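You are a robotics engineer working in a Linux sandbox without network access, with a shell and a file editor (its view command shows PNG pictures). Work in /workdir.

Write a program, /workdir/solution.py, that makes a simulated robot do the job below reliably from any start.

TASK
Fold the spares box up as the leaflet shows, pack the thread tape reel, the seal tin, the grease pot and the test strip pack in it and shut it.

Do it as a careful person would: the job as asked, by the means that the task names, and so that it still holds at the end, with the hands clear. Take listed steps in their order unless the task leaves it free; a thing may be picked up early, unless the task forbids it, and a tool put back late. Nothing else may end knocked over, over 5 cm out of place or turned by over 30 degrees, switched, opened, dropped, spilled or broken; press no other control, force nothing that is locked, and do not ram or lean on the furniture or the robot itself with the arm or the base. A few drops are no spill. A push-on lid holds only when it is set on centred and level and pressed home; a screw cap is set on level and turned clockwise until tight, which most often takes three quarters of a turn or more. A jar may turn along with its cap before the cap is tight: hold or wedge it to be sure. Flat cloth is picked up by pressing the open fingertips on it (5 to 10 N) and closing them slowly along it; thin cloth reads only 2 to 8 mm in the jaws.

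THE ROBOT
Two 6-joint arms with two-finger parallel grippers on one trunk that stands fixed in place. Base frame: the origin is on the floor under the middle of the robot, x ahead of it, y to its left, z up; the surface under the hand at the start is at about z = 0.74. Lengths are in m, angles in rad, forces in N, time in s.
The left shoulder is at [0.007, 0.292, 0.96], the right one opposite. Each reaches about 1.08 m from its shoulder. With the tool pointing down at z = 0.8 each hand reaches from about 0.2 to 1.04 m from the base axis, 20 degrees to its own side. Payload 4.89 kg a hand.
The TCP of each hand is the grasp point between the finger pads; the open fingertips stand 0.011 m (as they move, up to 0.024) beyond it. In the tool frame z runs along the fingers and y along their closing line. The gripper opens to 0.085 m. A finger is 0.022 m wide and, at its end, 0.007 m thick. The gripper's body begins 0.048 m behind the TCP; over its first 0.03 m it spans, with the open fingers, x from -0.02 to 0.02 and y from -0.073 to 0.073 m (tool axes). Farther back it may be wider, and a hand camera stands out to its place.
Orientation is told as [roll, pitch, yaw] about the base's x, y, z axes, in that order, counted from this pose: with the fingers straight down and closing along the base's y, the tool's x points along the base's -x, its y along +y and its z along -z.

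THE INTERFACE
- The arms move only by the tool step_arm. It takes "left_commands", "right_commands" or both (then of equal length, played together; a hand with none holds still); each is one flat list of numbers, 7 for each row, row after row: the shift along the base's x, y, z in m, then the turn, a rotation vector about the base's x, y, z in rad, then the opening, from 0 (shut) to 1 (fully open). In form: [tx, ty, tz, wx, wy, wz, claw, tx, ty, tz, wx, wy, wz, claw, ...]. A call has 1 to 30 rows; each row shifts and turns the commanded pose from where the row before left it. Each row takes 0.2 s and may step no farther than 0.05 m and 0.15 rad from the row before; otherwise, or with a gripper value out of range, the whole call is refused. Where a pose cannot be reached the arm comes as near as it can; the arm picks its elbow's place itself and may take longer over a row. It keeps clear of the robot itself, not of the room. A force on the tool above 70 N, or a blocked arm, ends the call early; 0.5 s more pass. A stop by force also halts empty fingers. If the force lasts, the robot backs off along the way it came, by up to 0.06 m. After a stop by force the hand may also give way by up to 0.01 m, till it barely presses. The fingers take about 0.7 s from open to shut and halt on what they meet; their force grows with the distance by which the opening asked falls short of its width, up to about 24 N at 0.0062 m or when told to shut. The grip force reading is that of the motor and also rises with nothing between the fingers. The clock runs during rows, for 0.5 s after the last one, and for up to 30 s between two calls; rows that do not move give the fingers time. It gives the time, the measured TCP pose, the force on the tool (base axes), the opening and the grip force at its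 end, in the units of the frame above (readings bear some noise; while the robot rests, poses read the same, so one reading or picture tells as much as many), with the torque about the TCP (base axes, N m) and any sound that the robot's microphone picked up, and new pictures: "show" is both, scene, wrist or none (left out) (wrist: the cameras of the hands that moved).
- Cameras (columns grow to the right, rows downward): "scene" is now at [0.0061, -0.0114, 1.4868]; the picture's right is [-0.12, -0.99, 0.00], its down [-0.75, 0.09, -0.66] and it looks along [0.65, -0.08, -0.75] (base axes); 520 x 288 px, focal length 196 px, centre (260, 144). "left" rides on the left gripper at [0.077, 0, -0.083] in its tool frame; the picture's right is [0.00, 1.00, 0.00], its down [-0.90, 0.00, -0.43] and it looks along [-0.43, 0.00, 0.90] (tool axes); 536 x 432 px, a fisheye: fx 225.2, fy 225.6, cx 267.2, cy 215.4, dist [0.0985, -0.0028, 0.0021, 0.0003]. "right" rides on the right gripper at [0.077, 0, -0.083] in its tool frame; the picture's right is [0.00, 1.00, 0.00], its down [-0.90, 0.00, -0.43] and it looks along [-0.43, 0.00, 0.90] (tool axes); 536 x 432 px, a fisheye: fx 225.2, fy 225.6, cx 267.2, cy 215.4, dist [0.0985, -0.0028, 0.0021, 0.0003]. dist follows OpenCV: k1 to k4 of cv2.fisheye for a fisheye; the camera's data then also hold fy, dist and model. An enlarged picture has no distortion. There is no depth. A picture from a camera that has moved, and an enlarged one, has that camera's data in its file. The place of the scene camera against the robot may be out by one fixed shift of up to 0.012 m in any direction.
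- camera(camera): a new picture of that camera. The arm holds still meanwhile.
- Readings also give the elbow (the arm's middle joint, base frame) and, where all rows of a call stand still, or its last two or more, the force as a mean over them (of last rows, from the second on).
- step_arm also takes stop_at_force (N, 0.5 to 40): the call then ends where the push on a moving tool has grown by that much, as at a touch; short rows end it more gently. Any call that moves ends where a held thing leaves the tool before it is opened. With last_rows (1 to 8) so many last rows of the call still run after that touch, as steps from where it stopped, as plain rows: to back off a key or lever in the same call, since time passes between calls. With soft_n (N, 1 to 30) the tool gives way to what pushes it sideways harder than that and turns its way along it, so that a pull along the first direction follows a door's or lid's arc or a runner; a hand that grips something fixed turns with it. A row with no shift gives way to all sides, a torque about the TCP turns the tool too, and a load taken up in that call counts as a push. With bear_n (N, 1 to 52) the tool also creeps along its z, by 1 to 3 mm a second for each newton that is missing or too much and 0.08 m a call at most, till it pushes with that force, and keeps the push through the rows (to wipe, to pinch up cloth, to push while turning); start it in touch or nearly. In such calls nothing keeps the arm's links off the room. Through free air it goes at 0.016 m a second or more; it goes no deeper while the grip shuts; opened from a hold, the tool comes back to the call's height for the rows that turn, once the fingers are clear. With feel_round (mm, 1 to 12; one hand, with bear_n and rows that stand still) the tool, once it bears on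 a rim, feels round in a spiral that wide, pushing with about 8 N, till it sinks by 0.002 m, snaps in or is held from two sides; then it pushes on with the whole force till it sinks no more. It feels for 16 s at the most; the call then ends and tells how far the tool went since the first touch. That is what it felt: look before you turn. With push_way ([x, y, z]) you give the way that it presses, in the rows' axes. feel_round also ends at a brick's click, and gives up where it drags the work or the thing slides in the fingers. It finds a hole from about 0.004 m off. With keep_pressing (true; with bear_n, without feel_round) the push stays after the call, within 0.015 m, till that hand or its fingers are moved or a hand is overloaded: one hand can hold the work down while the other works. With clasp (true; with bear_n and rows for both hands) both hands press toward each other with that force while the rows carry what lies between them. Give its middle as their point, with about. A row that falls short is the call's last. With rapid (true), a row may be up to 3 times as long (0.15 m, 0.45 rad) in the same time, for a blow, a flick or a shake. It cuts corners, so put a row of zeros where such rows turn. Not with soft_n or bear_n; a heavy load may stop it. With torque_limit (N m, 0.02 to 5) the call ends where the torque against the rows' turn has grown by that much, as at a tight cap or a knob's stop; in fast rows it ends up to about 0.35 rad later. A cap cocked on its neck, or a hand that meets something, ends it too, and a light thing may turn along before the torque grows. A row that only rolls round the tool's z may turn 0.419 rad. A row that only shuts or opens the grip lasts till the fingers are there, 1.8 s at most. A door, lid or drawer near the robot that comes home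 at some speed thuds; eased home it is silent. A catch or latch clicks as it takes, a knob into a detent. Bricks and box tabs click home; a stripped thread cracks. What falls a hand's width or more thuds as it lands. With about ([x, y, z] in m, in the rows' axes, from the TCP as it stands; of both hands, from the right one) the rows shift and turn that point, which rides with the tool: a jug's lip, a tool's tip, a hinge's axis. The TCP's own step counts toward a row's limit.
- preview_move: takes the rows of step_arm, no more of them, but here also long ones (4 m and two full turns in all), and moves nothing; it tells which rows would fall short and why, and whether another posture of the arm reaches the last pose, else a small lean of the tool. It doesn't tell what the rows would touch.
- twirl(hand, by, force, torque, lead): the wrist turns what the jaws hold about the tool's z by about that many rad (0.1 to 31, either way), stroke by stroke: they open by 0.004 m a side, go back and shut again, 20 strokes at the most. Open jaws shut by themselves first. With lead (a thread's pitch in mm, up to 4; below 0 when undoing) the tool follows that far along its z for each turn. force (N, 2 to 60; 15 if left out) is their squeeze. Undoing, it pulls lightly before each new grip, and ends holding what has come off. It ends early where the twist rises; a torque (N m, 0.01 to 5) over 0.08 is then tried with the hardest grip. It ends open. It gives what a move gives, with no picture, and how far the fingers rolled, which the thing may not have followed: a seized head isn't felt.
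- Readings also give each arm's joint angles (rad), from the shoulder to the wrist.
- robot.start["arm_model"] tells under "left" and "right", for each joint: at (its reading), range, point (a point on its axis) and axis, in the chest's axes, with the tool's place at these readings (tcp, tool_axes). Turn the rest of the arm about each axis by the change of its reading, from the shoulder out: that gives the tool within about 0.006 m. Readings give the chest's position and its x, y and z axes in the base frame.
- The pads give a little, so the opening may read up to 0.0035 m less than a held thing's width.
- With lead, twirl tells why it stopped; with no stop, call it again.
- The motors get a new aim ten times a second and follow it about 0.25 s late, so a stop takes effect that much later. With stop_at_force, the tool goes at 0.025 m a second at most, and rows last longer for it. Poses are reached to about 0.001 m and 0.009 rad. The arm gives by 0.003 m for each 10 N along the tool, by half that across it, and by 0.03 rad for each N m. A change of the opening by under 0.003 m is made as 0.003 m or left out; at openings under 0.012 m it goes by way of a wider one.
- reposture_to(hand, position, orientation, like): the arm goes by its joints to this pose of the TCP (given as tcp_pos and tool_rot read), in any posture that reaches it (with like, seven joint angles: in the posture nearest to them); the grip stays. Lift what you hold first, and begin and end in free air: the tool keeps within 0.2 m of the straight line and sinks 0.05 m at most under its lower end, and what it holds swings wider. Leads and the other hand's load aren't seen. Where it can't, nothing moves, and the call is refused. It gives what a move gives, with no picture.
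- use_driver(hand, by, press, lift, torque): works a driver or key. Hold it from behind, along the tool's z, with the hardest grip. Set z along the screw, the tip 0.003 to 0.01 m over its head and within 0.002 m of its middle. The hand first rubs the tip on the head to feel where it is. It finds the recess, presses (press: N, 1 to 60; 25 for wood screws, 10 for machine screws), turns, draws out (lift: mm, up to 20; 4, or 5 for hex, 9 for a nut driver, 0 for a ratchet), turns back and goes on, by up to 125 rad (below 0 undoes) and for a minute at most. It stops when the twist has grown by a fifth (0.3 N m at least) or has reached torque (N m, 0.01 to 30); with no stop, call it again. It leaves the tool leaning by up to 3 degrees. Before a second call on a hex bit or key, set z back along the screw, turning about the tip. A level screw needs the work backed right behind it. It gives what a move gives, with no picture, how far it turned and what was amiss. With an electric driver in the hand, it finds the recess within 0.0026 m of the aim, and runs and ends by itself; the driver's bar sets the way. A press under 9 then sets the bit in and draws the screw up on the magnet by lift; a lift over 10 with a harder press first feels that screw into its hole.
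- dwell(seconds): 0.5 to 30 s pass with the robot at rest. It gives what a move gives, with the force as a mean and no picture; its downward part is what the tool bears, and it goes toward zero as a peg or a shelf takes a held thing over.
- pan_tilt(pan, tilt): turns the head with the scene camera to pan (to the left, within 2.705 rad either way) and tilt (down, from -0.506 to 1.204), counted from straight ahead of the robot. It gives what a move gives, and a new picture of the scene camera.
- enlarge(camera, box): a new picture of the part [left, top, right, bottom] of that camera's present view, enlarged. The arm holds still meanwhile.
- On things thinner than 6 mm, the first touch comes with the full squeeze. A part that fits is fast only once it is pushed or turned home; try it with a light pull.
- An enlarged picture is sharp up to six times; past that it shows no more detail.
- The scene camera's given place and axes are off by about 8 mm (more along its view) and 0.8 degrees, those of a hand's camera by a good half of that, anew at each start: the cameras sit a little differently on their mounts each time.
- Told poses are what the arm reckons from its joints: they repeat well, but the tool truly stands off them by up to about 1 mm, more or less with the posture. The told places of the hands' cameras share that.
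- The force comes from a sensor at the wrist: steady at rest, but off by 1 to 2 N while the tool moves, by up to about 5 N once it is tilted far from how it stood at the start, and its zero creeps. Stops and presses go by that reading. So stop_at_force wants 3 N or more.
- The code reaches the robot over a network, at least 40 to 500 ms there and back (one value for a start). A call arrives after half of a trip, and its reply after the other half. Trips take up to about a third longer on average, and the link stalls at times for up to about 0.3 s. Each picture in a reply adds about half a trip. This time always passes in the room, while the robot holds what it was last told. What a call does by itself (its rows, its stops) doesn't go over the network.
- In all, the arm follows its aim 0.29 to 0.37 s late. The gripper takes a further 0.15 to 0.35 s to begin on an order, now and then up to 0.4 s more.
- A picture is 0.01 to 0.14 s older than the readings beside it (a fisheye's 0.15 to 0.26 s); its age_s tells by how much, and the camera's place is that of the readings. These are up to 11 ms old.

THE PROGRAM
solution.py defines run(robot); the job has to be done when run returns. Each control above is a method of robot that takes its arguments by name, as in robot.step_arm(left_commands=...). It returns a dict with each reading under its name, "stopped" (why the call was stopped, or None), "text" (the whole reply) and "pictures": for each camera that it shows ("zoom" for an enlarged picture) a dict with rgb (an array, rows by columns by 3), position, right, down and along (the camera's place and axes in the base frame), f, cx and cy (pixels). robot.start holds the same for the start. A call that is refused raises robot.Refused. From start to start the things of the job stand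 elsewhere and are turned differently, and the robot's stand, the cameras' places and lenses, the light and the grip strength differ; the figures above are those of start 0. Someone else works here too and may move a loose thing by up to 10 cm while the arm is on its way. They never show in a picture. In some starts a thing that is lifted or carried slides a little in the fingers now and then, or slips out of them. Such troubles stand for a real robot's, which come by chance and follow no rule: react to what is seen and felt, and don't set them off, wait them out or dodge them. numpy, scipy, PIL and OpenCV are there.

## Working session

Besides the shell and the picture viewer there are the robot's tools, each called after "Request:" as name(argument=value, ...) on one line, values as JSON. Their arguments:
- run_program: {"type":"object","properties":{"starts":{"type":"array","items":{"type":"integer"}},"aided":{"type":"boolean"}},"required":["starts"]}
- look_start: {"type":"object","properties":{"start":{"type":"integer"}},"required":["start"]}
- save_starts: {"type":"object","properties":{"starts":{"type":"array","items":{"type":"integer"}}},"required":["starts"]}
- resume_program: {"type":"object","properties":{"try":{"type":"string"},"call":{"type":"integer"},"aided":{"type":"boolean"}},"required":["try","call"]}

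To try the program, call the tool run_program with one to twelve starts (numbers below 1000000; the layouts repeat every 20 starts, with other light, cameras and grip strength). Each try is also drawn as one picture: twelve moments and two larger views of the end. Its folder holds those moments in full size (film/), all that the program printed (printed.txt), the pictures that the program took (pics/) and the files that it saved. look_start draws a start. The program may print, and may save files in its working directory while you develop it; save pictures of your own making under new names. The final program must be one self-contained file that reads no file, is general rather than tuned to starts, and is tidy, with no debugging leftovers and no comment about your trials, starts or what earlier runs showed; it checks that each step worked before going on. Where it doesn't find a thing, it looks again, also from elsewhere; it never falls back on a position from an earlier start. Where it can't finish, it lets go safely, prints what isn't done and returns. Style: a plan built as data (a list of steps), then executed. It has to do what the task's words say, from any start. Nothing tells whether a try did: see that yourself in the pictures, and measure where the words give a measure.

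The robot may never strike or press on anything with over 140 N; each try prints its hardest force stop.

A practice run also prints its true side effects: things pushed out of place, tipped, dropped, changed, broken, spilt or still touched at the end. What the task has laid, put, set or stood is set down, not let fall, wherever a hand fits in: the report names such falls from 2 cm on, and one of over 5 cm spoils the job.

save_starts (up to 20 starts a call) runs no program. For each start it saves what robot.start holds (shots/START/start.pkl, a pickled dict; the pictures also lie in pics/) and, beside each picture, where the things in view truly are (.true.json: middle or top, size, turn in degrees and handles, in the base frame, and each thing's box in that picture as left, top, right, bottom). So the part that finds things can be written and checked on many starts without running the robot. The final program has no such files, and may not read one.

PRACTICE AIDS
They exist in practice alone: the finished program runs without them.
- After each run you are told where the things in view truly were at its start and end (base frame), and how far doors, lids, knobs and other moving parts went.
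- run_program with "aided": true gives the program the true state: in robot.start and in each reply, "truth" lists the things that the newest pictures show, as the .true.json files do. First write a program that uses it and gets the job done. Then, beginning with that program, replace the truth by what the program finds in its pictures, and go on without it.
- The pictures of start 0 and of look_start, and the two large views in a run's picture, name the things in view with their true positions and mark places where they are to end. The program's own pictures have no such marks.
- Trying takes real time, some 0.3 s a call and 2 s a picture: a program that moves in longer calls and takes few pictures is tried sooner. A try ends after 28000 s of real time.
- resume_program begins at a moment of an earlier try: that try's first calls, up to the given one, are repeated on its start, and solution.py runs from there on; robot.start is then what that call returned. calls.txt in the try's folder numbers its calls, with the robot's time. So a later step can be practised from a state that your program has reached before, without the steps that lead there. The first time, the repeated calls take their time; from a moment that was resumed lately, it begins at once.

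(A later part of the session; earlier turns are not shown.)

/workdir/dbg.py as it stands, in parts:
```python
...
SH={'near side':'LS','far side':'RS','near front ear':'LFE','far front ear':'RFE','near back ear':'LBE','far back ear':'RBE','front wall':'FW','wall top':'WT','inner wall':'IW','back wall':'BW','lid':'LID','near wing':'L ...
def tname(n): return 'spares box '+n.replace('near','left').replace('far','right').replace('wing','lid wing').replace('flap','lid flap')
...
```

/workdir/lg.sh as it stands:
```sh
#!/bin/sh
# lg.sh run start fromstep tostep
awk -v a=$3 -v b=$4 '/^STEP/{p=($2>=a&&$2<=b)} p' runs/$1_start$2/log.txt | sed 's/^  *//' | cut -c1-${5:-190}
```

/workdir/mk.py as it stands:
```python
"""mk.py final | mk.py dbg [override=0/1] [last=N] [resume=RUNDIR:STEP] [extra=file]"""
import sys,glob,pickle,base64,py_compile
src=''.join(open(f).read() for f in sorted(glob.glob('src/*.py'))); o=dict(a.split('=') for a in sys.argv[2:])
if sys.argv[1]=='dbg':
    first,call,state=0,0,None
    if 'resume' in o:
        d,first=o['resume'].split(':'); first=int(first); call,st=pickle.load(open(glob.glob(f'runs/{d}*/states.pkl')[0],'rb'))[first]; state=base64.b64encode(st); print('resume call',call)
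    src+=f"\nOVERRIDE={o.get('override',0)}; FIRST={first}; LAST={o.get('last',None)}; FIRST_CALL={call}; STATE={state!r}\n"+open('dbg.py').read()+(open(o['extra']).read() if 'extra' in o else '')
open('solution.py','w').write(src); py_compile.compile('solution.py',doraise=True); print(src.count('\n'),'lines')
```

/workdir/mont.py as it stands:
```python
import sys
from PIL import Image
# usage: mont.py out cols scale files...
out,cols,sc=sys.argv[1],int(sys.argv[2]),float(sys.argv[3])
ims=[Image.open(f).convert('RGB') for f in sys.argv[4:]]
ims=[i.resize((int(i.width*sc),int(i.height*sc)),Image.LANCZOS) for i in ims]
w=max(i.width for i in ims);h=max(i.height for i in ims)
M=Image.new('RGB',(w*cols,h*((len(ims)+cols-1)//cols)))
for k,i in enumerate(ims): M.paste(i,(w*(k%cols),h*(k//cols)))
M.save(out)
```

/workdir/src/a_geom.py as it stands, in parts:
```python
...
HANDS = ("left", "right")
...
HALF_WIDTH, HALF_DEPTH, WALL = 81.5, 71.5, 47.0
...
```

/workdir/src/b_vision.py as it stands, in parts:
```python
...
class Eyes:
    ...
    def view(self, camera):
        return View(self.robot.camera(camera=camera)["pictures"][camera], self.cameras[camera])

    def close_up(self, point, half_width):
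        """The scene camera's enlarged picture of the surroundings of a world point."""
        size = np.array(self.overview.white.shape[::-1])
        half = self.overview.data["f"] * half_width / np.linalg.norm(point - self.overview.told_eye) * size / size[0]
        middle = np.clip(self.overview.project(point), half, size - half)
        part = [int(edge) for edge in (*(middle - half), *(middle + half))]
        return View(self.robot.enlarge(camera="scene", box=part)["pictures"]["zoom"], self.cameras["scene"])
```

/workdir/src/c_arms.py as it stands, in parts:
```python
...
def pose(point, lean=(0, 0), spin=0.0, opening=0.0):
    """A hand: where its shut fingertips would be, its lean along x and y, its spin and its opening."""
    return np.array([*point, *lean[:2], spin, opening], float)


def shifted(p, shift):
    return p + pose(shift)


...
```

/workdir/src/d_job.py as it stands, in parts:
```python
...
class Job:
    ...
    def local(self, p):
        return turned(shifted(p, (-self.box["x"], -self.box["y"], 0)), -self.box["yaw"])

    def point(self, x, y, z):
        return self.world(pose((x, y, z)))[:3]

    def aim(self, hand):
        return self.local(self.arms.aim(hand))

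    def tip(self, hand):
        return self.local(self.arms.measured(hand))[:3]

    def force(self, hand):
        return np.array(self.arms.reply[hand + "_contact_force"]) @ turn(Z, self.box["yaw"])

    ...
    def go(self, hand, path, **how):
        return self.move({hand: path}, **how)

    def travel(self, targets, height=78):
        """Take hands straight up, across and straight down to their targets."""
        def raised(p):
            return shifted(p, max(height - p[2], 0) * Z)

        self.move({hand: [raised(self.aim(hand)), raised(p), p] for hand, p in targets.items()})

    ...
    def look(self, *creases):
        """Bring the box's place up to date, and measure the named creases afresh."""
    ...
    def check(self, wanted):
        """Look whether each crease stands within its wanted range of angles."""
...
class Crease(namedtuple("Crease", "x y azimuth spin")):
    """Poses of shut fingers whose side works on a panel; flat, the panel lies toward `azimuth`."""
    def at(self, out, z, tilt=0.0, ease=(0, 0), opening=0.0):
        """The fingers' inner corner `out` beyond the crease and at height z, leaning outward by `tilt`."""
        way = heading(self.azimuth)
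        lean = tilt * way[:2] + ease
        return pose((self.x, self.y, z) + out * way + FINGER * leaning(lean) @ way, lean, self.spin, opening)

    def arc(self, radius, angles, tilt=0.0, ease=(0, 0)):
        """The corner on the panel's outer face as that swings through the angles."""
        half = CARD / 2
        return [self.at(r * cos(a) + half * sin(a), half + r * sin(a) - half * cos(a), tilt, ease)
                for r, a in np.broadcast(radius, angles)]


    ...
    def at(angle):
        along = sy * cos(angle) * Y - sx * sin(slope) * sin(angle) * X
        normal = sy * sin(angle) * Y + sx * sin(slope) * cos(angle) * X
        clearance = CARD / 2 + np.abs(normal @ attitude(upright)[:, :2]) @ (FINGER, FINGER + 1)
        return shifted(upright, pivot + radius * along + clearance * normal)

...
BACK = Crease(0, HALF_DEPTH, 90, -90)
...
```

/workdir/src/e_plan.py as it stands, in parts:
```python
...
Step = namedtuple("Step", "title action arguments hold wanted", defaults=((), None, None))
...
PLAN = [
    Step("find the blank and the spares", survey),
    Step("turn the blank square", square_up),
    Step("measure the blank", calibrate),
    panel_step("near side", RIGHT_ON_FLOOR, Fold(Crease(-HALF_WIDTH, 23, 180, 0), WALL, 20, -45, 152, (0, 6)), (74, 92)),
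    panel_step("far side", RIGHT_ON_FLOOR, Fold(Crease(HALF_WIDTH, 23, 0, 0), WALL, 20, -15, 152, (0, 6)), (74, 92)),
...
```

Request:
run_program(starts=[5,14,17,1,2,3], aided=true)

```text
start 5: the program ran to its end; ended at 666 s after 458 calls; force stops 0; side effects: sb strips broken; picture: runs/046_start5/film.png
truly, at the start (base frame, m): spares box middle [0.708, -0.026, 0.741], turned -81.0 degrees; thread tape reel middle [0.746, -0.47, 0.752], turned 5.0 degrees; spares box inside top [0.709, -0.026, 0.743], turned -81.0 degrees; seal tin middle [0.841, -0.462, 0.753], turned 5.0 degrees; grease pot middle [0.737, -0.371, 0.753], turned 5.0 degrees; test strip pack middle [0.831, -0.357, 0.752], turned 5.0 degrees; spares box left front ear middle [0.595, 0.062, 0.741], turned to -0.0 degrees (shut 90.0, open 0.0); spares box left side middle [0.691, 0.077, 0.741], turned to -0.0 degrees (shut 90.0, open 0.0); spares box front wall middle [0.614, -0.042, 0.741], turned to -0.0 degrees (shut 90.0, open 0.0); spares box wall top middle [0.587, -0.046, 0.741], turned to -0.0 degrees (shut 90.0, open 0.0); spares box inner wall middle [0.561, -0.05, 0.741], turned to 0.0 degrees (shut 90.0, open 0.0); spares box left back ear middle [0.784, 0.092, 0.741], turned to 0.0 degrees (shut 90.0, open 0.0); spares box back wall middle [0.802, -0.011, 0.741], turned to -0.0 degrees (shut 90.0, open 0.0); spares box right front ear middle [0.628, -0.146, 0.741], turned to -0.0 degrees (shut 90.0, open 0.0); spares box right side middle [0.724, -0.13, 0.741], turned to -0.0 degrees (shut 90.0, open 0.0); spares box left lid wing middle [0.878, 0.097, 0.741], turned to 0.0 degrees (shut 90.0, open 0.0)
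truly, at the end (base frame, m): spares box middle [0.668, -0.009, 0.741], turned 2.0 degrees; thread tape reel middle [0.637, 0.012, 0.751], turned 14.0 degrees; spares box inside top [0.668, -0.008, 0.743], turned 2.0 degrees; seal tin middle [0.637, -0.044, 0.752], turned 23.0 degrees; grease pot middle [0.703, 0.021, 0.752], turned 8.0 degrees; test strip pack middle [0.698, -0.029, 0.751], turned -87.0 degrees; spares box wall top middle [0.671, -0.078, 0.788], turned to 92.3 degrees (shut 90.0, open 0.0); spares box front wall middle [0.671, -0.081, 0.765], turned to 89.4 degrees (shut 90.0, open 0.0); spares box inner wall middle [0.671, -0.074, 0.765], turned to 86.9 degrees (shut 90.0, open 0.0); spares box lid middle [0.665, 0.089, 0.844], turned to 42.1 degrees (shut 90.0, open 0.0); spares box lid flap middle [0.666, 0.068, 0.918], turned to 65.0 degrees (shut 90.0, open 0.0); spares box left side middle [0.587, -0.012, 0.765], turned to 89.6 degrees (shut 90.0, open 0.0); spares box right side middle [0.75, -0.006, 0.765], turned to 89.6 degrees (shut 90.0, open 0.0); spares box left lid wing middle [0.589, 0.068, 0.847], turned to 92.3 degrees (shut 90.0, open 0.0); spares box right lid wing middle [0.74, 0.074, 0.847], turned to 96.8 degrees (shut 90.0, open 0.0); goods tray middle [0.79, -0.396, 0.745], turned 5.0 degrees
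truly, parts that move: spares box left front ear turns from 90 (shut) to 0 (open) degrees: -0 at the start, -20.6 to 142.6 on the way, 89.6 at the end; spares box left side turns from 90 (shut) to 0 (open) degrees: -0 at the start, -0 to 143.5 on the way, 89.6 at the end; spares box front wall turns from 90 (shut) to 0 (open) degrees: -0 at the start, -0 to 90.7 on the way, 89.4 at the end; spares box wall top turns from 90 (shut) to 0 (open) degrees: -0 at the start, -0 to 93.8 on the way, 92.3 at the end; spares box inner wall turns from 90 (shut) to 0 (open) degrees: 0 at the start, 0 to 122.2 on the way, 86.9 at the end; spares box left back ear turns from 90 (shut) to 0 (open) degrees: 0 at the start, -20.6 to 160.9 on the way, 92.4 at the end; spares box back wall turns from 90 (shut) to 0 (open) degrees: -0 at the start, -0.3 to 91.4 on the way, 77.6 at the end; spares box right front ear turns from 90 (shut) to 0 (open) degrees: -0 at the start, -15.3 to 140 on the way, 89.6 at the end
fold the far side: the card's edge slipped off the fingers
shut the lid: the back wall stands at 98 degrees
shut the lid: the box does not look as it should
shut the lid: the box does not look as it should
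shut the lid: the box does not look as it should
FAILED shut the lid

start 14: the program ran to its end; ended at 656 s after 455 calls; force stops 0; side effects: none; picture: runs/046_start14/film.png
truly, at the start (base frame, m): spares box middle [0.516, 0.036, 0.741], turned -43.0 degrees; thread tape reel middle [0.609, -0.39, 0.752], turned 59.0 degrees; spares box inside top [0.518, 0.037, 0.743], turned -43.0 degrees; seal tin middle [0.658, -0.308, 0.753], turned 59.0 degrees; grease pot middle [0.524, -0.339, 0.753], turned 59.0 degrees; test strip pack middle [0.568, -0.255, 0.752], turned 59.0 degrees; goods tray middle [0.575, -0.311, 0.745], turned 59.0 degrees; spares box back wall middle [0.581, 0.105, 0.741], turned to -0.0 degrees (shut 90.0, open 0.0); spares box left back ear middle [0.504, 0.176, 0.741], turned to 0.0 degrees (shut 90.0, open 0.0); spares box left side middle [0.439, 0.107, 0.741], turned to -0.0 degrees (shut 90.0, open 0.0); spares box right back ear middle [0.658, 0.034, 0.741], turned to 0.0 degrees (shut 90.0, open 0.0); spares box lid middle [0.642, 0.171, 0.741], turned to 0.0 degrees (shut 90.0, open 0.0); spares box right side middle [0.593, -0.036, 0.741], turned to -0.0 degrees (shut 90.0, open 0.0); spares box left lid wing middle [0.575, 0.238, 0.741], turned to 0.0 degrees (shut 90.0, open 0.0); spares box front wall middle [0.452, -0.034, 0.741], turned to -0.0 degrees (shut 90.0, open 0.0); spares box right lid wing middle [0.714, 0.109, 0.741], turned to 0.0 degrees (shut 90.0, open 0.0)
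truly, at the end (base frame, m): spares box middle [0.545, 0.03, 0.741], turned 0.0 degrees; thread tape reel middle [0.517, 0.055, 0.751], turned 56.0 degrees; spares box inside top [0.545, 0.031, 0.743], turned 0.0 degrees; seal tin middle [0.513, 0.004, 0.752], turned 59.0 degrees; grease pot middle [0.586, 0.052, 0.752], turned 53.0 degrees; test strip pack middle [0.589, 0.006, 0.751], turned 94.0 degrees; spares box wall top middle [0.545, -0.039, 0.788], turned to 90.8 degrees (shut 90.0, open 0.0); spares box front wall middle [0.545, -0.042, 0.765], turned to 89.4 degrees (shut 90.0, open 0.0); spares box inner wall middle [0.545, -0.035, 0.765], turned to 88.3 degrees (shut 90.0, open 0.0); spares box right side middle [0.627, 0.03, 0.765], turned to 89.4 degrees (shut 90.0, open 0.0); spares box lid flap middle [0.545, 0.086, 0.914], turned to 63.9 degrees (shut 90.0, open 0.0); spares box left side middle [0.463, 0.029, 0.765], turned to 89.4 degrees (shut 90.0, open 0.0); goods tray middle [0.575, -0.311, 0.745], turned 59.0 degrees; spares box lid middle [0.545, 0.117, 0.844], turned to 48.3 degrees (shut 90.0, open 0.0); spares box left lid wing middle [0.468, 0.099, 0.844], turned to 90.2 degrees (shut 90.0, open 0.0); spares box right back ear middle [0.6, 0.097, 0.765], turned to 92.9 degrees (shut 90.0, open 0.0)
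truly, parts that move: spares box back wall turns from 90 (shut) to 0 (open) degrees: -0 at the start, -0.3 to 92.5 on the way, 52.7 at the end; spares box left back ear turns from 90 (shut) to 0 (open) degrees: 0 at the start, -25.1 to 158 on the way, 90.8 at the end; spares box left side turns from 90 (shut) to 0 (open) degrees: -0 at the start, -0 to 145.2 on the way, 89.4 at the end; spares box right back ear turns from 90 (shut) to 0 (open) degrees: 0 at the start, -14.3 to 161.8 on the way, 92.9 at the end; spares box lid turns from 90 (shut) to 0 (open) degrees: 0 at the start, -0.1 to 81.9 on the way, 48.3 at the end; spares box right side turns from 90 (shut) to 0 (open) degrees: -0 at the start, -0 to 141.3 on the way, 89.4 at the end; spares box left lid wing turns from 90 (shut) to 0 (open) degrees: 0 at the start, 0 to 164 on the way, 90.2 at the end; spares box front wall turns from 90 (shut) to 0 (open) degrees: -0 at the start, -0.1 to 90.7 on the way, 89.4 at the end
shut the lid: the back wall stands at 97 degrees
shut the lid: the box does not look as it should
shut the lid: the back wall stands at 97 degrees
shut the lid: the lid stands at 107 degrees
FAILED shut the lid

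start 17: the program ran to its end; ended at 726 s after 451 calls; force stops 0; side effects: none; picture: runs/046_start17/film.png
truly, at the start (base frame, m): spares box middle [0.785, -0.015, 0.741], turned 41.0 degrees; thread tape reel middle [0.715, -0.282, 0.752], turned -135.0 degrees; spares box inside top [0.783, -0.014, 0.743], turned 41.0 degrees; seal tin middle [0.648, -0.349, 0.753], turned -135.0 degrees; grease pot middle [0.786, -0.353, 0.753], turned -135.0 degrees; test strip pack middle [0.722, -0.423, 0.752], turned -135.0 degrees; spares box lid flap middle [0.609, 0.191, 0.741], turned to 0.0 degrees (shut 90.0, open 0.0); spares box lid middle [0.664, 0.126, 0.741], turned to 0.0 degrees (shut 90.0, open 0.0); spares box left lid wing middle [0.59, 0.067, 0.741], turned to 0.0 degrees (shut 90.0, open 0.0); goods tray middle [0.729, -0.367, 0.745], turned -135.0 degrees; spares box right lid wing middle [0.734, 0.19, 0.741], turned to 0.0 degrees (shut 90.0, open 0.0); spares box back wall middle [0.723, 0.057, 0.741], turned to -0.0 degrees (shut 90.0, open 0.0); spares box left back ear middle [0.643, -0.011, 0.741], turned to 0.0 degrees (shut 90.0, open 0.0); spares box right back ear middle [0.803, 0.125, 0.741], turned to 0.0 degrees (shut 90.0, open 0.0); spares box left side middle [0.705, -0.083, 0.741], turned to -0.0 degrees (shut 90.0, open 0.0); spares box right side middle [0.864, 0.053, 0.741], turned to -0.0 degrees (shut 90.0, open 0.0)
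truly, at the end (base frame, m): spares box middle [0.692, -0.043, 0.741], turned 1.0 degrees; thread tape reel middle [0.664, -0.01, 0.751], turned -133.0 degrees; spares box inside top [0.692, -0.041, 0.743], turned 1.0 degrees; seal tin middle [0.655, -0.064, 0.752], turned -129.0 degrees; grease pot middle [0.731, -0.014, 0.752], turned -140.0 degrees; test strip pack middle [0.716, -0.062, 0.751], turned -93.0 degrees; spares box wall top middle [0.693, -0.111, 0.788], turned to 92.2 degrees (shut 90.0, open 0.0); spares box front wall middle [0.693, -0.115, 0.765], turned to 89.4 degrees (shut 90.0, open 0.0); spares box inner wall middle [0.693, -0.107, 0.765], turned to 87.0 degrees (shut 90.0, open 0.0); spares box lid flap middle [0.691, 0.009, 0.913], turned to 65.3 degrees (shut 90.0, open 0.0); spares box left side middle [0.61, -0.045, 0.765], turned to 89.6 degrees (shut 90.0, open 0.0); spares box right side middle [0.773, -0.041, 0.765], turned to 89.6 degrees (shut 90.0, open 0.0); spares box left lid wing middle [0.613, 0.023, 0.843], turned to 90.0 degrees (shut 90.0, open 0.0); spares box right lid wing middle [0.767, 0.026, 0.843], turned to 89.4 degrees (shut 90.0, open 0.0); spares box lid middle [0.69, 0.043, 0.844], turned to 49.8 degrees (shut 90.0, open 0.0); spares box left back ear middle [0.635, 0.023, 0.765], turned to 91.6 degrees (shut 90.0, open 0.0)
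truly, parts that move: spares box lid flap turns from 90 (shut) to 0 (open) degrees: 0 at the start, 0 to 117.1 on the way, 65.3 at the end; spares box lid turns from 90 (shut) to 0 (open) degrees: 0 at the start, -0.1 to 84.5 on the way, 49.8 at the end; spares box left lid wing turns from 90 (shut) to 0 (open) degrees: 0 at the start, 0 to 166.9 on the way, 90 at the end; spares box right lid wing turns from 90 (shut) to 0 (open) degrees: 0 at the start, 0 to 164.3 on the way, 89.4 at the end; spares box back wall turns from 90 (shut) to 0 (open) degrees: -0 at the start, -0.6 to 92.5 on the way, 52.9 at the end; spares box left back ear turns from 90 (shut) to 0 (open) degrees: 0 at the start, -26.9 to 159.4 on the way, 91.6 at the end; spares box right back ear turns from 90 (shut) to 0 (open) degrees: 0 at the start, -13.7 to 163.8 on the way, 94.1 at the end; spares box left side turns from 90 (shut) to 0 (open) degrees: -0 at the start, -0 to 145.8 on the way, 89.6 at the end
shut the lid: the back wall stands at 101 degrees
shut the lid: the back wall stands at 51 degrees
shut the lid: the back wall stands at 47 degrees
shut the lid: the box does not look as it should
FAILED shut the lid

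start 1: the program ran to its end; ended at 687 s after 389 calls; force stops 0; side effects: none; picture: runs/046_start1/film.png
truly, at the start (base frame, m): spares box middle [0.584, -0.009, 0.741], turned -71.0 degrees; thread tape reel middle [0.595, -0.389, 0.752], turned -34.0 degrees; spares box inside top [0.586, -0.008, 0.743], turned -71.0 degrees; seal tin middle [0.674, -0.442, 0.753], turned -34.0 degrees; grease pot middle [0.651, -0.306, 0.753], turned -34.0 degrees; test strip pack middle [0.732, -0.355, 0.752], turned -34.0 degrees; spares box left side middle [0.549, 0.09, 0.741], turned to -0.0 degrees (shut 90.0, open 0.0); spares box left back ear middle [0.639, 0.122, 0.741], turned to 0.0 degrees (shut 90.0, open 0.0); spares box left front ear middle [0.458, 0.058, 0.741], turned to -0.0 degrees (shut 90.0, open 0.0); spares box back wall middle [0.674, 0.023, 0.741], turned to -0.0 degrees (shut 90.0, open 0.0); spares box front wall middle [0.495, -0.041, 0.741], turned to -0.0 degrees (shut 90.0, open 0.0); spares box wall top middle [0.469, -0.049, 0.741], turned to -0.0 degrees (shut 90.0, open 0.0); spares box inner wall middle [0.444, -0.058, 0.741], turned to 0.0 degrees (shut 90.0, open 0.0); spares box left lid wing middle [0.73, 0.143, 0.741], turned to 0.0 degrees (shut 90.0, open 0.0); spares box right side middle [0.619, -0.108, 0.741], turned to -0.0 degrees (shut 90.0, open 0.0); spares box lid middle [0.759, 0.053, 0.741], turned to 0.0 degrees (shut 90.0, open 0.0)
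truly, at the end (base frame, m): spares box middle [0.606, 0.03, 0.741], turned 3.0 degrees; seal tin middle [0.576, -0.011, 0.752], turned -33.0 degrees; spares box wall top middle [0.609, -0.039, 0.788], turned to 92.7 degrees (shut 90.0, open 0.0); spares box lid flap middle [0.609, -0.029, 0.794], turned to 91.9 degrees (shut 90.0, open 0.0); spares box front wall middle [0.609, -0.042, 0.765], turned to 89.4 degrees (shut 90.0, open 0.0); spares box inner wall middle [0.609, -0.035, 0.765], turned to 86.4 degrees (shut 90.0, open 0.0); spares box lid middle [0.606, 0.039, 0.8], turned to 83.2 degrees (shut 90.0, open 0.0); spares box left lid wing middle [0.53, 0.029, 0.784], turned to 92.3 degrees (shut 90.0, open 0.0); spares box right lid wing middle [0.681, 0.036, 0.784], turned to 96.8 degrees (shut 90.0, open 0.0); spares box left side middle [0.524, 0.026, 0.765], turned to 89.5 degrees (shut 90.0, open 0.0); spares box right side middle [0.688, 0.033, 0.765], turned to 89.5 degrees (shut 90.0, open 0.0); goods tray middle [0.676, -0.359, 0.745], turned -34.0 degrees; spares box back wall middle [0.603, 0.103, 0.765], turned to 86.4 degrees (shut 90.0, open 0.0); red tea towel middle [0.786, 0.476, 0.762], its own corners [[0.826, 0.458, 0.741], [0.881, 0.389, 0.784], [0.726, 0.451, 0.741], [0.786, 0.593, 0.741]], 21% lying open; box leaflet middle [0.994, 0.025, 0.873], turned -91.0 degrees
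truly, parts that move: spares box left side turns from 90 (shut) to 0 (open) degrees: -0 at the start, -0 to 144.3 on the way, 89.5 at the end; spares box left back ear turns from 90 (shut) to 0 (open) degrees: 0 at the start, -22.6 to 162 on the way, 89.5 at the end; spares box left front ear turns from 90 (shut) to 0 (open) degrees: -0 at the start, -22.7 to 141.7 on the way, 89.6 at the end; spares box back wall turns from 90 (shut) to 0 (open) degrees: -0 at the start, -0.6 to 91.4 on the way, 86.4 at the end; spares box front wall turns from 90 (shut) to 0 (open) degrees: -0 at the start, -0 to 90.6 on the way, 89.4 at the end; spares box wall top turns from 90 (shut) to 0 (open) degrees: -0 at the start, -0 to 95 on the way, 92.7 at the end; spares box inner wall turns from 90 (shut) to 0 (open) degrees: 0 at the start, 0 to 123.2 on the way, 86.4 at the end; spares box left lid wing turns from 90 (shut) to 0 (open) degrees: 0 at the start, 0 to 166.2 on the way, 92.3 at the end
shut the lid: the back wall stands at 97 degrees
done 686

start 2: the program ran to its end; ended at 808 s after 449 calls; force stops 0; side effects: none; picture: runs/046_start2/film.png
truly, at the start (base frame, m): spares box middle [0.604, -0.03, 0.741], turned -102.0 degrees; thread tape reel middle [0.752, -0.375, 0.752], turned 89.0 degrees; spares box inside top [0.605, -0.031, 0.743], turned -102.0 degrees; seal tin middle [0.754, -0.28, 0.753], turned 89.0 degrees; grease pot middle [0.652, -0.373, 0.753], turned 89.0 degrees; test strip pack middle [0.649, -0.278, 0.752], turned 89.0 degrees; spares box front wall middle [0.511, -0.01, 0.741], turned to -0.0 degrees (shut 90.0, open 0.0); spares box left front ear middle [0.53, 0.093, 0.741], turned to -0.0 degrees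 (shut 90.0, open 0.0); spares box left side middle [0.626, 0.072, 0.741], turned to -0.0 degrees (shut 90.0, open 0.0); spares box wall top middle [0.484, -0.005, 0.741], turned to -0.0 degrees (shut 90.0, open 0.0); spares box inner wall middle [0.458, 0.001, 0.741], turned to 0.0 degrees (shut 90.0, open 0.0); spares box back wall middle [0.697, -0.05, 0.741], turned to -0.0 degrees (shut 90.0, open 0.0); spares box right front ear middle [0.487, -0.113, 0.741], turned to -0.0 degrees (shut 90.0, open 0.0); spares box left back ear middle [0.718, 0.052, 0.741], turned to 0.0 degrees (shut 90.0, open 0.0); spares box right side middle [0.582, -0.133, 0.741], turned to -0.0 degrees (shut 90.0, open 0.0); goods tray middle [0.683, -0.324, 0.745], turned 89.0 degrees
truly, at the end (base frame, m): spares box middle [0.603, 0.007, 0.741], turned -3.0 degrees; thread tape reel middle [0.577, 0.032, 0.751], turned 78.0 degrees; spares box inside top [0.603, 0.008, 0.743], turned -3.0 degrees; seal tin middle [0.571, -0.018, 0.752], turned 74.0 degrees; grease pot middle [0.643, 0.026, 0.752], turned 82.0 degrees; test strip pack middle [0.639, -0.016, 0.751], turned 87.0 degrees; spares box wall top middle [0.6, -0.062, 0.788], turned to 92.3 degrees (shut 90.0, open 0.0); spares box front wall middle [0.6, -0.065, 0.765], turned to 89.4 degrees (shut 90.0, open 0.0); spares box inner wall middle [0.6, -0.058, 0.765], turned to 86.8 degrees (shut 90.0, open 0.0); spares box lid flap middle [0.606, 0.062, 0.913], turned to 68.1 degrees (shut 90.0, open 0.0); spares box left side middle [0.522, 0.011, 0.765], turned to 89.6 degrees (shut 90.0, open 0.0); spares box right side middle [0.685, 0.003, 0.765], turned to 89.6 degrees (shut 90.0, open 0.0); spares box left lid wing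 middle [0.53, 0.079, 0.844], turned to 91.6 degrees (shut 90.0, open 0.0); spares box lid middle [0.608, 0.093, 0.844], turned to 48.7 degrees (shut 90.0, open 0.0); spares box left back ear middle [0.551, 0.076, 0.765], turned to 93.3 degrees (shut 90.0, open 0.0); spares box right back ear middle [0.662, 0.071, 0.765], turned to 93.2 degrees (shut 90.0, open 0.0)
truly, parts that move: spares box front wall turns from 90 (shut) to 0 (open) degrees: -0 at the start, -0 to 90.7 on the way, 89.4 at the end; spares box left front ear turns from 90 (shut) to 0 (open) degrees: -0 at the start, -27 to 140.1 on the way, 89.6 at the end; spares box left side turns from 90 (shut) to 0 (open) degrees: -0 at the start, -0 to 145.8 on the way, 89.6 at the end; spares box wall top turns from 90 (shut) to 0 (open) degrees: -0 at the start, -0 to 95.1 on the way, 92.3 at the end; spares box inner wall turns from 90 (shut) to 0 (open) degrees: 0 at the start, 0 to 125.1 on the way, 86.8 at the end; spares box back wall turns from 90 (shut) to 0 (open) degrees: -0 at the start, -0.7 to 92.5 on the way, 52.7 at the end; spares box right front ear turns from 90 (shut) to 0 (open) degrees: -0 at the start, -17 to 139.2 on the way, 89.6 at the end; spares box left back ear turns from 90 (shut) to 0 (open) degrees: 0 at the start, -27 to 162 on the way, 93.3 at the end
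shut the lid: the back wall stands at 96 degrees
shut the lid: the back wall stands at 98 degrees
shut the lid: the lid stands at 77 degrees
shut the lid: the box does not look as it should
FAILED shut the lid

start 3: the program ran to its end; ended at 759 s after 460 calls; force stops 0; side effects: none; picture: runs/046_start3/film.png
truly, at the start (base frame, m): spares box middle [0.681, -0.074, 0.741], turned -59.0 degrees; thread tape reel middle [0.72, -0.333, 0.752], turned 179.0 degrees; spares box inside top [0.682, -0.073, 0.743], turned -59.0 degrees; seal tin middle [0.625, -0.331, 0.753], turned 179.0 degrees; grease pot middle [0.718, -0.433, 0.753], turned 179.0 degrees; test strip pack middle [0.623, -0.435, 0.752], turned 179.0 degrees; spares box left front ear middle [0.543, -0.034, 0.741], turned to -0.0 degrees (shut 90.0, open 0.0); spares box left side middle [0.626, 0.016, 0.741], turned to -0.0 degrees (shut 90.0, open 0.0); goods tray middle [0.669, -0.402, 0.745], turned 179.0 degrees; spares box front wall middle [0.599, -0.123, 0.741], turned to -0.0 degrees (shut 90.0, open 0.0); spares box left back ear middle [0.707, 0.065, 0.741], turned to 0.0 degrees (shut 90.0, open 0.0); spares box wall top middle [0.576, -0.137, 0.741], turned to -0.0 degrees (shut 90.0, open 0.0); spares box inner wall middle [0.553, -0.151, 0.741], turned to 0.0 degrees (shut 90.0, open 0.0); spares box back wall middle [0.762, -0.025, 0.741], turned to -0.0 degrees (shut 90.0, open 0.0); spares box right front ear middle [0.651, -0.214, 0.741], turned to -0.0 degrees (shut 90.0, open 0.0); spares box left lid wing middle [0.793, 0.104, 0.741], turned to 0.0 degrees (shut 90.0, open 0.0)
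truly, at the end (base frame, m): spares box middle [0.623, -0.048, 0.741], turned 0.0 degrees; thread tape reel middle [0.6, -0.025, 0.751], turned 180.0 degrees; spares box inside top [0.623, -0.046, 0.743], turned 0.0 degrees; seal tin middle [0.593, -0.076, 0.752], turned 180.0 degrees; grease pot middle [0.666, -0.029, 0.752], turned 172.0 degrees; test strip pack middle [0.667, -0.075, 0.751], turned 86.0 degrees; spares box wall top middle [0.623, -0.117, 0.788], turned to 91.7 degrees (shut 90.0, open 0.0); spares box front wall middle [0.623, -0.12, 0.765], turned to 89.4 degrees (shut 90.0, open 0.0); spares box inner wall middle [0.623, -0.113, 0.765], turned to 87.4 degrees (shut 90.0, open 0.0); spares box right side middle [0.705, -0.049, 0.765], turned to 89.5 degrees (shut 90.0, open 0.0); spares box lid flap middle [0.623, 0.008, 0.913], turned to 67.6 degrees (shut 90.0, open 0.0); spares box left side middle [0.541, -0.048, 0.765], turned to 89.5 degrees (shut 90.0, open 0.0); goods tray middle [0.669, -0.402, 0.745], turned 179.0 degrees; spares box lid middle [0.624, 0.039, 0.844], turned to 48.2 degrees (shut 90.0, open 0.0); spares box left lid wing middle [0.547, 0.022, 0.844], turned to 91.3 degrees (shut 90.0, open 0.0); spares box left back ear middle [0.568, 0.019, 0.765], turned to 93.2 degrees (shut 90.0, open 0.0)
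truly, parts that move: spares box left front ear turns from 90 (shut) to 0 (open) degrees: -0 at the start, -25.3 to 142.9 on the way, 89.6 at the end; spares box left side turns from 90 (shut) to 0 (open) degrees: -0 at the start, -0 to 145.2 on the way, 89.5 at the end; spares box front wall turns from 90 (shut) to 0 (open) degrees: -0 at the start, -0 to 90.7 on the way, 89.4 at the end; spares box left back ear turns from 90 (shut) to 0 (open) degrees: 0 at the start, -25.2 to 162.1 on the way, 93.2 at the end; spares box wall top turns from 90 (shut) to 0 (open) degrees: -0 at the start, -0 to 95 on the way, 91.7 at the end; spares box inner wall turns from 90 (shut) to 0 (open) degrees: 0 at the start, 0 to 122.9 on the way, 87.4 at the end; spares box back wall turns from 90 (shut) to 0 (open) degrees: -0 at the start, -0.4 to 92.5 on the way, 52.7 at the end; spares box right front ear turns from 90 (shut) to 0 (open) degrees: -0 at the start, -19.7 to 139.7 on the way, 89.6 at the end
shut the lid: the back wall stands at 97 degrees
shut the lid: the back wall stands at 97 degrees
shut the lid: the lid stands at 77 degrees
shut the lid: the lid stands at 97 degrees
FAILED shut the lid
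```

```bash
cd /workdir; for s in 5 14 1; do echo == $s; ./lg.sh 046 $s 20 20 150 | head -16; done; for s in 5 14 17 1 2 3; do ./lg.sh 046 $s 17 17 130; done; ./lg.sh 042 0 20 20
```

```text
== 5
STEP 20 shut the lid #378 t570
look[0.47, 0.48] #382 at 670 -4 1 err -0.0 -0.2 0.4 LFE=90(84) LW=92
#385 L[0.7,36.4,65.0] F[0,3,4] o0
look[0.4, 0.53] #389 at 669 -8 1 err -0.8 0.5 1.0 BW=91 LID=65 LW~95
#391 L[2.7,32.1,65.9] F[0,9,21] o0
#392 R[-0.7,-85.4,29.5] F[1,-9,-2] o51
#393 L[1.9,29.1,60.0] F[-4,17,32] o0
look[0.24, 0.25, 0.33, 0.23, 0.25] #400 at 668 -9 2 err -1.9 0.6 0.4 RFE=90(82) BW~98 LID=42(90)
look[0.2, 0.26, 0.35, 0.2, 0.25] #410 at 668 -9 2 err -1.8 0.5 0.3 RFE=90(81) LID=42(96) LW=92
look[0.23, 0.24, 0.34, 0.23, 0.24, 0.33, 0.24, 0.24] #416 at 668 -9 2 err -1.8 0.5 0.3 RFE=90(81) LID~96
look[0.23, 0.27, 0.35, 0.23, 0.26] #426 at 668 -9 2 err -1.8 0.2 0.2 RFE=90(80) LID=42(90)
look[0.23, 0.25, 0.33, 0.23, 0.25, 0.33, 0.23, 0.25] #432 at 668 -9 2 err -1.8 0.2 0.2 RFE=90(80) LID~90
look[0.23, 0.25, 0.33, 0.23, 0.25] #442 at 668 -9 2 err -2.0 0.6 0.5 RFE=90(80) LID=42(90)
look[0.21, 0.24, 0.35, 0.21, 0.25, 0.34, 0.21, 0.24] #448 at 668 -9 2 err -2.0 0.6 0.5 RFE=90(80) LID~90
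look[0.24, 0.26, 0.37, 0.23, 0.26] #458 at 668 -9 2 err -2.1 0.5 0.6 RFE=90(80) LID=42(90)
== 14
STEP 20 shut the lid #351 t508
look[0.46, 0.49] #355 at 547 91 0 err -0.2 1.4 0.2 LFE=90(86) RFE=90(81) LW=93
#358 L[0.7,36.2,64.5] F[0,4,3] o0
look[0.41, 0.46] #362 at 546 90 1 err 0.2 0.9 -0.5 RFE=90(81) LBE=94(90) BW=91 LID=68 LW~96
#364 L[2.2,32.1,65.5] F[-1,11,24] o0
#365 R[-0.0,-86.2,29.2] F[-1,-12,-2] o52
#366 L[2.6,29.4,59.9] F[-4,18,37] o0
look[0.2, 0.29, 0.31, 0.2, 0.29] #373 at 547 88 0 err -0.3 3.2 0.4 RFE=90(82) LBE~91 BW~97 LID=43(98)
look[0.2, 0.27, 0.28, 0.19, 0.27] #383 at 547 88 0 err -0.3 3.5 0.4 RFE=90(81) LID=43(98)
look[0.23, 0.24, 0.4, 0.22, 0.25, 0.12, 0.05, 0.06] #389 at 547 88 0 err -0.3 3.5 0.4 RFE=90(81) LID~98
look[0.21, 0.28, 0.29, 0.21, 0.27] #399 at 547 88 0 err -0.4 4.7 0.3 RFE=90(81) RBE~96 LID=43(96)
look[0.25, 0.26, 0.41, 0.25, 0.27] #404 at 547 88 0 err -0.2 5.0 0.5 RFE=90(81) RBE=93(97) LID~96 LW=93(101)
#406 L[-0.5,82.3,42.3] F[-2,2,10] o0
look[0.31, 0.5] #411 at 547 93 1 err -0.0 1.1 -0.4 RFE=90(81) BW=90 LID=73 LW~101 FL=61
#413 L[-0.2,30.6,61.4] F[-1,9,15] o0
#414 R[0.6,-83.5,30.0] F[0,-6,0] o51
== 1
STEP 20 shut the lid #337 t585
look[0.38, 0.43] #341 at 603 35 1 err -0.4 -0.1 0.9 LFE=90(85) RFE=90(81)
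#344 L[0.4,36.7,64.3] F[0,3,4] o0
look[0.44, 0.49] #348 at 603 33 2 err 0.1 -0.3 0.2 RBE=94 BW=91 LID=65
#350 L[1.2,32.7,65.4] F[-3,10,24] o0
#351 R[0.2,-85.3,29.7] F[0,-8,-1] o51
#352 L[1.6,29.5,59.6] F[-7,17,34] o0
look[0.27, 0.35] #358 at 604 31 2 err -0.4 0.3 0.1 RFE=90(82) RBE~91 BW~97 LID=42(94)
look[0.29, 0.35] #367 at 604 31 2 err -0.1 0.2 0.1 RFE=90(81) LID=42(95)
look[0.29, 0.33, 0.44, 0.29, 0.34] #372 at 604 31 2 err -1.2 0.6 0.4 RFE=90(82) LID~95
#374 L[0.5,83.5,41.1] F[-2,2,8] o0
#375 L[0.7,35.7,62.7] F[0,1,3] o0
look[0.41, 0.51] #379 at 605 31 2 err -0.3 0.2 0.6 RFE=90(82) BW=91 LID=71
#381 L[0.5,31.9,60.2] F[-4,8,16] o0
#382 R[-0.2,-83.9,29.9] F[1,-4,0] o51
#383 L[1.4,27.8,55.9] F[-6,13,29] o0
STEP 17 pack the test strip pack #315 t485
| 326 heard: crack
#326 R[155.7,-353.3,7.7] F[1,0,3] o32
#327 R[155.6,-353.4,34.3] F[1,0,0] o32
look[0.51, 0.53] #330 at 670 -4 1 err -0.2 -0.1 0.3 LFE~84 WT~86 LW=92(96)
#331 R[32.3,-21.1,31.0] F[1,1,0] o32
| 332 stopped in row 6 (right hand): the force on the tool changed by as much as was asked; the commanded pose now lies on the row
#332 R[32.9,-21.1,6.4] F[1,0,0] o32
end[0.51, 0.53] #337 at 670 -4 1 err -0.2 -0.1 0.3 LFE=90(84) WT=93(86) LW~96 RW~94
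item [ 29. -21.  11.] tilt 0 yaw -88.0 seen err [18.  1.]
STEP 17 pack the test strip pack #287 t424
#297 R[16.5,-338.0,6.3] F[0,0,1] o36
#298 R[15.9,-338.1,34.4] F[0,0,0] o36
look[0.53, 0.55] #301 at 545 91 0 err 0.2 2.4 -0.4 LFE~85 RFE~83 WT~87 LW=93 RW=94
#302 R[32.5,-18.9,30.5] F[0,0,0] o35
| 303 stopped in row 6 (right hand): the force on the tool changed by as much as was asked; the commanded pose now lies on the row
#303 R[32.7,-19.4,9.5] F[0,0,0] o35
end[0.53, 0.55] #308 at 547 91 0 err -1.8 2.4 -0.4 LFE=90(85) RFE=90(83) WT=92(87) LW~96
item [ 46. -19.  11.] tilt 0 yaw 90.0 seen err [-5.  2.]
STEP 17 pack the test strip pack #277 t454
#284 R[17.2,-462.3,6.7] F[-1,-1,0] o35
#285 R[17.0,-462.2,34.6] F[-1,-1,0] o35
look[0.53, 0.56] #288 at 686 28 4 err 0.0 -0.2 -0.7 LFE~84 RFE~83 IW~89
#289 R[32.7,-19.8,31.2] F[-1,-1,0] o35
| 290 stopped in row 4 (right hand): the force on the tool changed by as much as was asked; the commanded pose now lies on the row
#290 R[32.5,-20.1,23.4] F[0,0,0] o35
end[0.53, 0.56] #295 at 686 28 4 err 0.0 -0.2 -0.7 LFE=90(84) RFE=90(83) IW=86
item [ 21. -20.  21.] tilt 16 yaw -87.0 seen err [20.  1.]
STEP 17 pack the test strip pack #285 t499
#292 R[117.8,-391.1,7.1] F[0,0,0] o35
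#293 R[117.3,-391.2,35.0] F[0,0,-1] o35
look[0.45, 0.48] #296 at 603 35 1 err -0.8 0.5 1.1 LFE~85 RFE~83 WT~86 IW~88
#297 R[33.4,-21.5,31.0] F[0,0,0] o35
| 298 stopped in row 6 (right hand): the force on the tool changed by as much as was asked; the commanded pose now lies on the row
#298 R[33.6,-21.7,6.1] F[0,1,1] o35
end[0.45, 0.48] #303 at 603 35 1 err -0.8 0.5 1.1 LFE=90(85) RFE=90(83) WT=93(86) IW=86
item [ 29. -22.  11.] tilt 0 yaw -88.0 seen err [17.  1.]
STEP 17 pack the test strip pack #285 t522
#292 R[54.7,-358.4,7.5] F[0,1,2] o34
#293 R[54.3,-358.5,34.6] F[0,1,1] o34
look[0.5, 0.53] #296 at 605 85 -3 err 0.3 -0.9 0.2 LFE~86 WT~89 IW~89 LW=92
#297 R[32.4,-19.6,31.4] F[0,1,1] o34
| 298 stopped in row 6 (right hand): the force on the tool changed by as much as was asked; the commanded pose now lies on the row
#298 R[32.5,-19.6,6.4] F[0,1,2] o34
end[0.5, 0.53] #303 at 605 85 -3 err 0.3 -0.9 0.2 LFE=90(86) WT=94(89) IW=86(89) LW~95
item [ 39. -19.  11.] tilt 0 yaw 87.0 seen err [ 2. -0.]
STEP 17 pack the test strip pack #288 t484
#299 R[-9.1,-465.7,7.5] F[0,0,2] o34
#300 R[-9.7,-465.7,34.7] F[0,0,0] o34
look[0.56, 0.58] #303 at 625 21 0 err 0.7 0.2 0.8 LFE~86 RFE~84 FW~86 IW~89
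#304 R[33.0,-21.0,31.3] F[0,0,0] o34
| 305 stopped in row 6 (right hand): the force on the tool changed by as much as was asked; the commanded pose now lies on the row
#305 R[33.1,-20.9,6.4] F[0,0,1] o34
end[0.56, 0.58] #310 at 625 21 0 err 0.7 0.2 0.8 LFE=90(86) RFE=90(84) FW=89 IW=86
item [ 41. -21.  11.] tilt 0 yaw 90.0 seen err [-7.  0.]
STEP 20 shut the lid #263 t442
look[0.46, 0.51] #267 at 620 96 1 err -0.4 0.1 0.2 LFE=90 LW=92
#269 L[-0.6,79.2,69.8] F[0,4,0] o0
#270 L[0.3,36.6,64.6] F[0,5,2] o0
look[0.47, 0.49] #274 at 620 94 1 err -0.8 -0.7 0.3 RBE=96(92) BW=91 LID=68 LW~95
#276 L[1.8,30.9,62.1] F[0,7,12] o0
#277 R[0.2,-84.3,30.5] F[0,-5,0] o52
#278 L[1.3,26.2,53.0] F[-1,10,18] o0
look[0.32, 0.45] #284 at 619 92 1 err -1.0 0.9 0.1 RS~92 RBE~91 BW~87 LID=93 LW=92 FL=87(64)
```

```bash
cd /workdir && cat > x0.py <<'E'

def peek(job,tag,pic=False,hands=('right',),names=('front wall','wall top','inner wall','near side','far side','near front ear'),at=(-10,-65,30,110)):
    if pic: job.eyes.close_up(job.point(*at[:3]),at[3])
    T=job.arms.robot.T; rb=job.arms.robot
    a=' '.join(f"{SH[n]}{'=' if rb.seen.get(tname(n))==rb.n else '~'}{T[tname(n)]['now']:.0f}" for n in names if tname(n) in T)
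    b=job.local(pose(np.array(T['spares box']['centre'])*1000))
    o=' '.join(f"{h[0].upper()}{np.round(job.tip(h)-job.aim(h)[:3]).astype(int).tolist()} F{np.round(job.force(h)).astype(int).tolist()}".replace(', ',',') for h in hands)
    print(tag,f"box{b[0]:.0f},{b[1]:.1f},{T['spares box']['yaw']-job.box['yaw']:.0f}",a,o)
def pk(job,tag,pic=0): peek(job,tag,pic,HANDS,('back wall','lid','flap','near wing','far wing'),(0,-10,60,150))
E
cat x0.py > x3.py; cat >> x3.py <<'E'
def exp(job):
    def front(out, z, tilt): return Crease(0, 0, -90, 90).at(out, z, tilt, opening=51)
    def lid(*angles): return [shifted(BACK.arc(26 + 0.35 * a, [90 + a], 35 - 0.08 * a)[0], (0, -0.5, WALL)) for a in angles]
    job.travel({"right": front(110, 70, 35)}); job.look()
    job.go("right", [front(90, 36, 35), front(72, 36, 35)])
    job.go("left", BACK.arc((220, 155, 145, 130, 110, 90, 75), (30, 30, 55, 68, 80, 86, 92), 35), speed=90)
    job.go("left", lid(10, 20, 30, 40, 50, 60, 67), speed=40, wait=0.2); pk(job,'67',1)
    job.go("right", [front(100, 45, 25), front(100, 60, 0)], speed=60)
    job.box["back wall"] = 90; job.check({"lid": (58, 76)}); pk(job,'free',1)
    for p in ((80,56,0),(70,53,0),(64,54,10),(58,55,20)): job.go("right", [front(*p)], speed=30, wait=0.2); pk(job,p,p[0] in(70,58))
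    job.eyes.view('right'); job.go("left", lid(72, 77), speed=20, wait=0.4); job.eyes.view('right'); pk(job,'77',1)
PLAN[20]=Step('exp',exp)
E
python3 mk.py dbg resume=046_start14:20 extra=x3.py
```

```text
resume call 351
1156 lines
```

Request:
resume_program(try="046_start14", call=351, aided=true)

```text
start 14: the program ran to its end; ended at 533 s after 24 calls; force stops 0; side effects: sb box lid is still touched; sb box flap is still touched; picture: runs/047_start14/film.png
truly, at the start (base frame, m): spares box middle [0.516, 0.036, 0.741], turned -43.0 degrees; thread tape reel middle [0.609, -0.39, 0.752], turned 59.0 degrees; spares box inside top [0.518, 0.037, 0.743], turned -43.0 degrees; seal tin middle [0.658, -0.308, 0.753], turned 59.0 degrees; grease pot middle [0.524, -0.339, 0.753], turned 59.0 degrees; test strip pack middle [0.568, -0.255, 0.752], turned 59.0 degrees; goods tray middle [0.575, -0.311, 0.745], turned 59.0 degrees; spares box back wall middle [0.581, 0.105, 0.741], turned to -0.0 degrees (shut 90.0, open 0.0); spares box left back ear middle [0.504, 0.176, 0.741], turned to 0.0 degrees (shut 90.0, open 0.0); spares box left side middle [0.439, 0.107, 0.741], turned to -0.0 degrees (shut 90.0, open 0.0); spares box right back ear middle [0.658, 0.034, 0.741], turned to 0.0 degrees (shut 90.0, open 0.0); spares box lid middle [0.642, 0.171, 0.741], turned to 0.0 degrees (shut 90.0, open 0.0); spares box right side middle [0.593, -0.036, 0.741], turned to -0.0 degrees (shut 90.0, open 0.0); spares box left lid wing middle [0.575, 0.238, 0.741], turned to 0.0 degrees (shut 90.0, open 0.0); spares box front wall middle [0.452, -0.034, 0.741], turned to -0.0 degrees (shut 90.0, open 0.0); spares box right lid wing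 middle [0.714, 0.109, 0.741], turned to 0.0 degrees (shut 90.0, open 0.0)
truly, at the end (base frame, m): spares box middle [0.547, 0.083, 0.741], turned 0.0 degrees; thread tape reel middle [0.518, 0.115, 0.751], turned 58.0 degrees; seal tin middle [0.515, 0.055, 0.752], turned 58.0 degrees; grease pot middle [0.584, 0.109, 0.752], turned 56.0 degrees; test strip pack middle [0.592, 0.066, 0.751], turned 90.0 degrees; spares box wall top middle [0.547, 0.015, 0.788], turned to 91.8 degrees (shut 90.0, open 0.0); spares box lid flap middle [0.547, 0.031, 0.831], turned to 101.2 degrees (shut 90.0, open 0.0); spares box lid middle [0.547, 0.095, 0.819], turned to 61.8 degrees (shut 90.0, open 0.0); spares box front wall middle [0.547, 0.011, 0.765], turned to 89.4 degrees (shut 90.0, open 0.0); spares box inner wall middle [0.547, 0.019, 0.765], turned to 87.3 degrees (shut 90.0, open 0.0); spares box back wall middle [0.547, 0.154, 0.765], turned to 90.9 degrees (shut 90.0, open 0.0); spares box left front ear middle [0.495, 0.015, 0.765], turned to 89.6 degrees (shut 90.0, open 0.0); spares box right back ear middle [0.603, 0.148, 0.765], turned to 98.9 degrees (shut 90.0, open 0.0); spares box right lid wing middle [0.623, 0.084, 0.805], turned to 93.9 degrees (shut 90.0, open 0.0); spares box left lid wing middle [0.471, 0.084, 0.805], turned to 92.8 degrees (shut 90.0, open 0.0); spares box right side middle [0.629, 0.084, 0.765], turned to 89.5 degrees (shut 90.0, open 0.0)
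truly, parts that move: spares box back wall turns from 90 (shut) to 0 (open) degrees: -0 at the start, -0.3 to 90.9 on the way, 90.9 at the end; spares box left back ear turns from 90 (shut) to 0 (open) degrees: 0 at the start, -25.1 to 158 on the way, 98.4 at the end; spares box left side turns from 90 (shut) to 0 (open) degrees: -0 at the start, -0 to 145.2 on the way, 89.6 at the end; spares box right back ear turns from 90 (shut) to 0 (open) degrees: 0 at the start, -14.3 to 161.8 on the way, 98.9 at the end; spares box lid turns from 90 (shut) to 0 (open) degrees: 0 at the start, -0.1 to 66.3 on the way, 61.8 at the end; spares box right side turns from 90 (shut) to 0 (open) degrees: -0 at the start, -0 to 141.3 on the way, 89.5 at the end; spares box left lid wing turns from 90 (shut) to 0 (open) degrees: 0 at the start, 0 to 164 on the way, 92.8 at the end; spares box front wall turns from 90 (shut) to 0 (open) degrees: -0 at the start, -0.1 to 90.6 on the way, 89.4 at the end
67 box-1,-2.5,1 BW=91 LID=66 FL=61 LW~93 RW=94 L[0,1,1] F[0,4,3] R[0,-1,0] F[-1,-4,0]
free box-1,-1.2,1 BW=91 LID=66 FL=61 LW=93 RW=94 L[0,0,1] F[1,0,3] R[0,0,1] F[0,0,-1]
(80, 56, 0) box-1,-1.2,1 BW=91 LID=65 FL=68 LW=93 RW=94 L[0,0,2] F[1,2,4] R[0,0,1] F[-1,-1,0]
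(70, 53, 0) box-1,-1.2,1 BW=91 LID=63 FL=86 LW=93 RW=94 L[0,0,2] F[0,2,5] R[-1,0,0] F[-1,-2,0]
(64, 54, 10) box0,-1.2,1 BW=91 LID=62 FL=89 LW=93 RW=94 L[0,0,3] F[0,3,6] R[0,0,1] F[0,-1,0]
(58, 55, 20) box0,-1.2,1 BW=91 LID=62 FL=93 LW=93 RW=94 L[0,0,3] F[-1,3,7] R[0,0,1] F[-1,-2,-1]
77 box0,-7.2,-0 BW=91 LID=62 FL=101 LW=93 RW=94 L[1,3,10] F[-3,11,24] R[-1,-1,-1] F[1,-4,-4]
done 533
```

```bash
cd /workdir && F=$(ls runs/047_start14/pics/*.png | tail -6); python3 mont.py v/a.png 3 1 $(echo "$F" | sed -n '1p;3p;6p') $(echo "$F" | sed -n '4p;5p')
```

```text
(no output)
```

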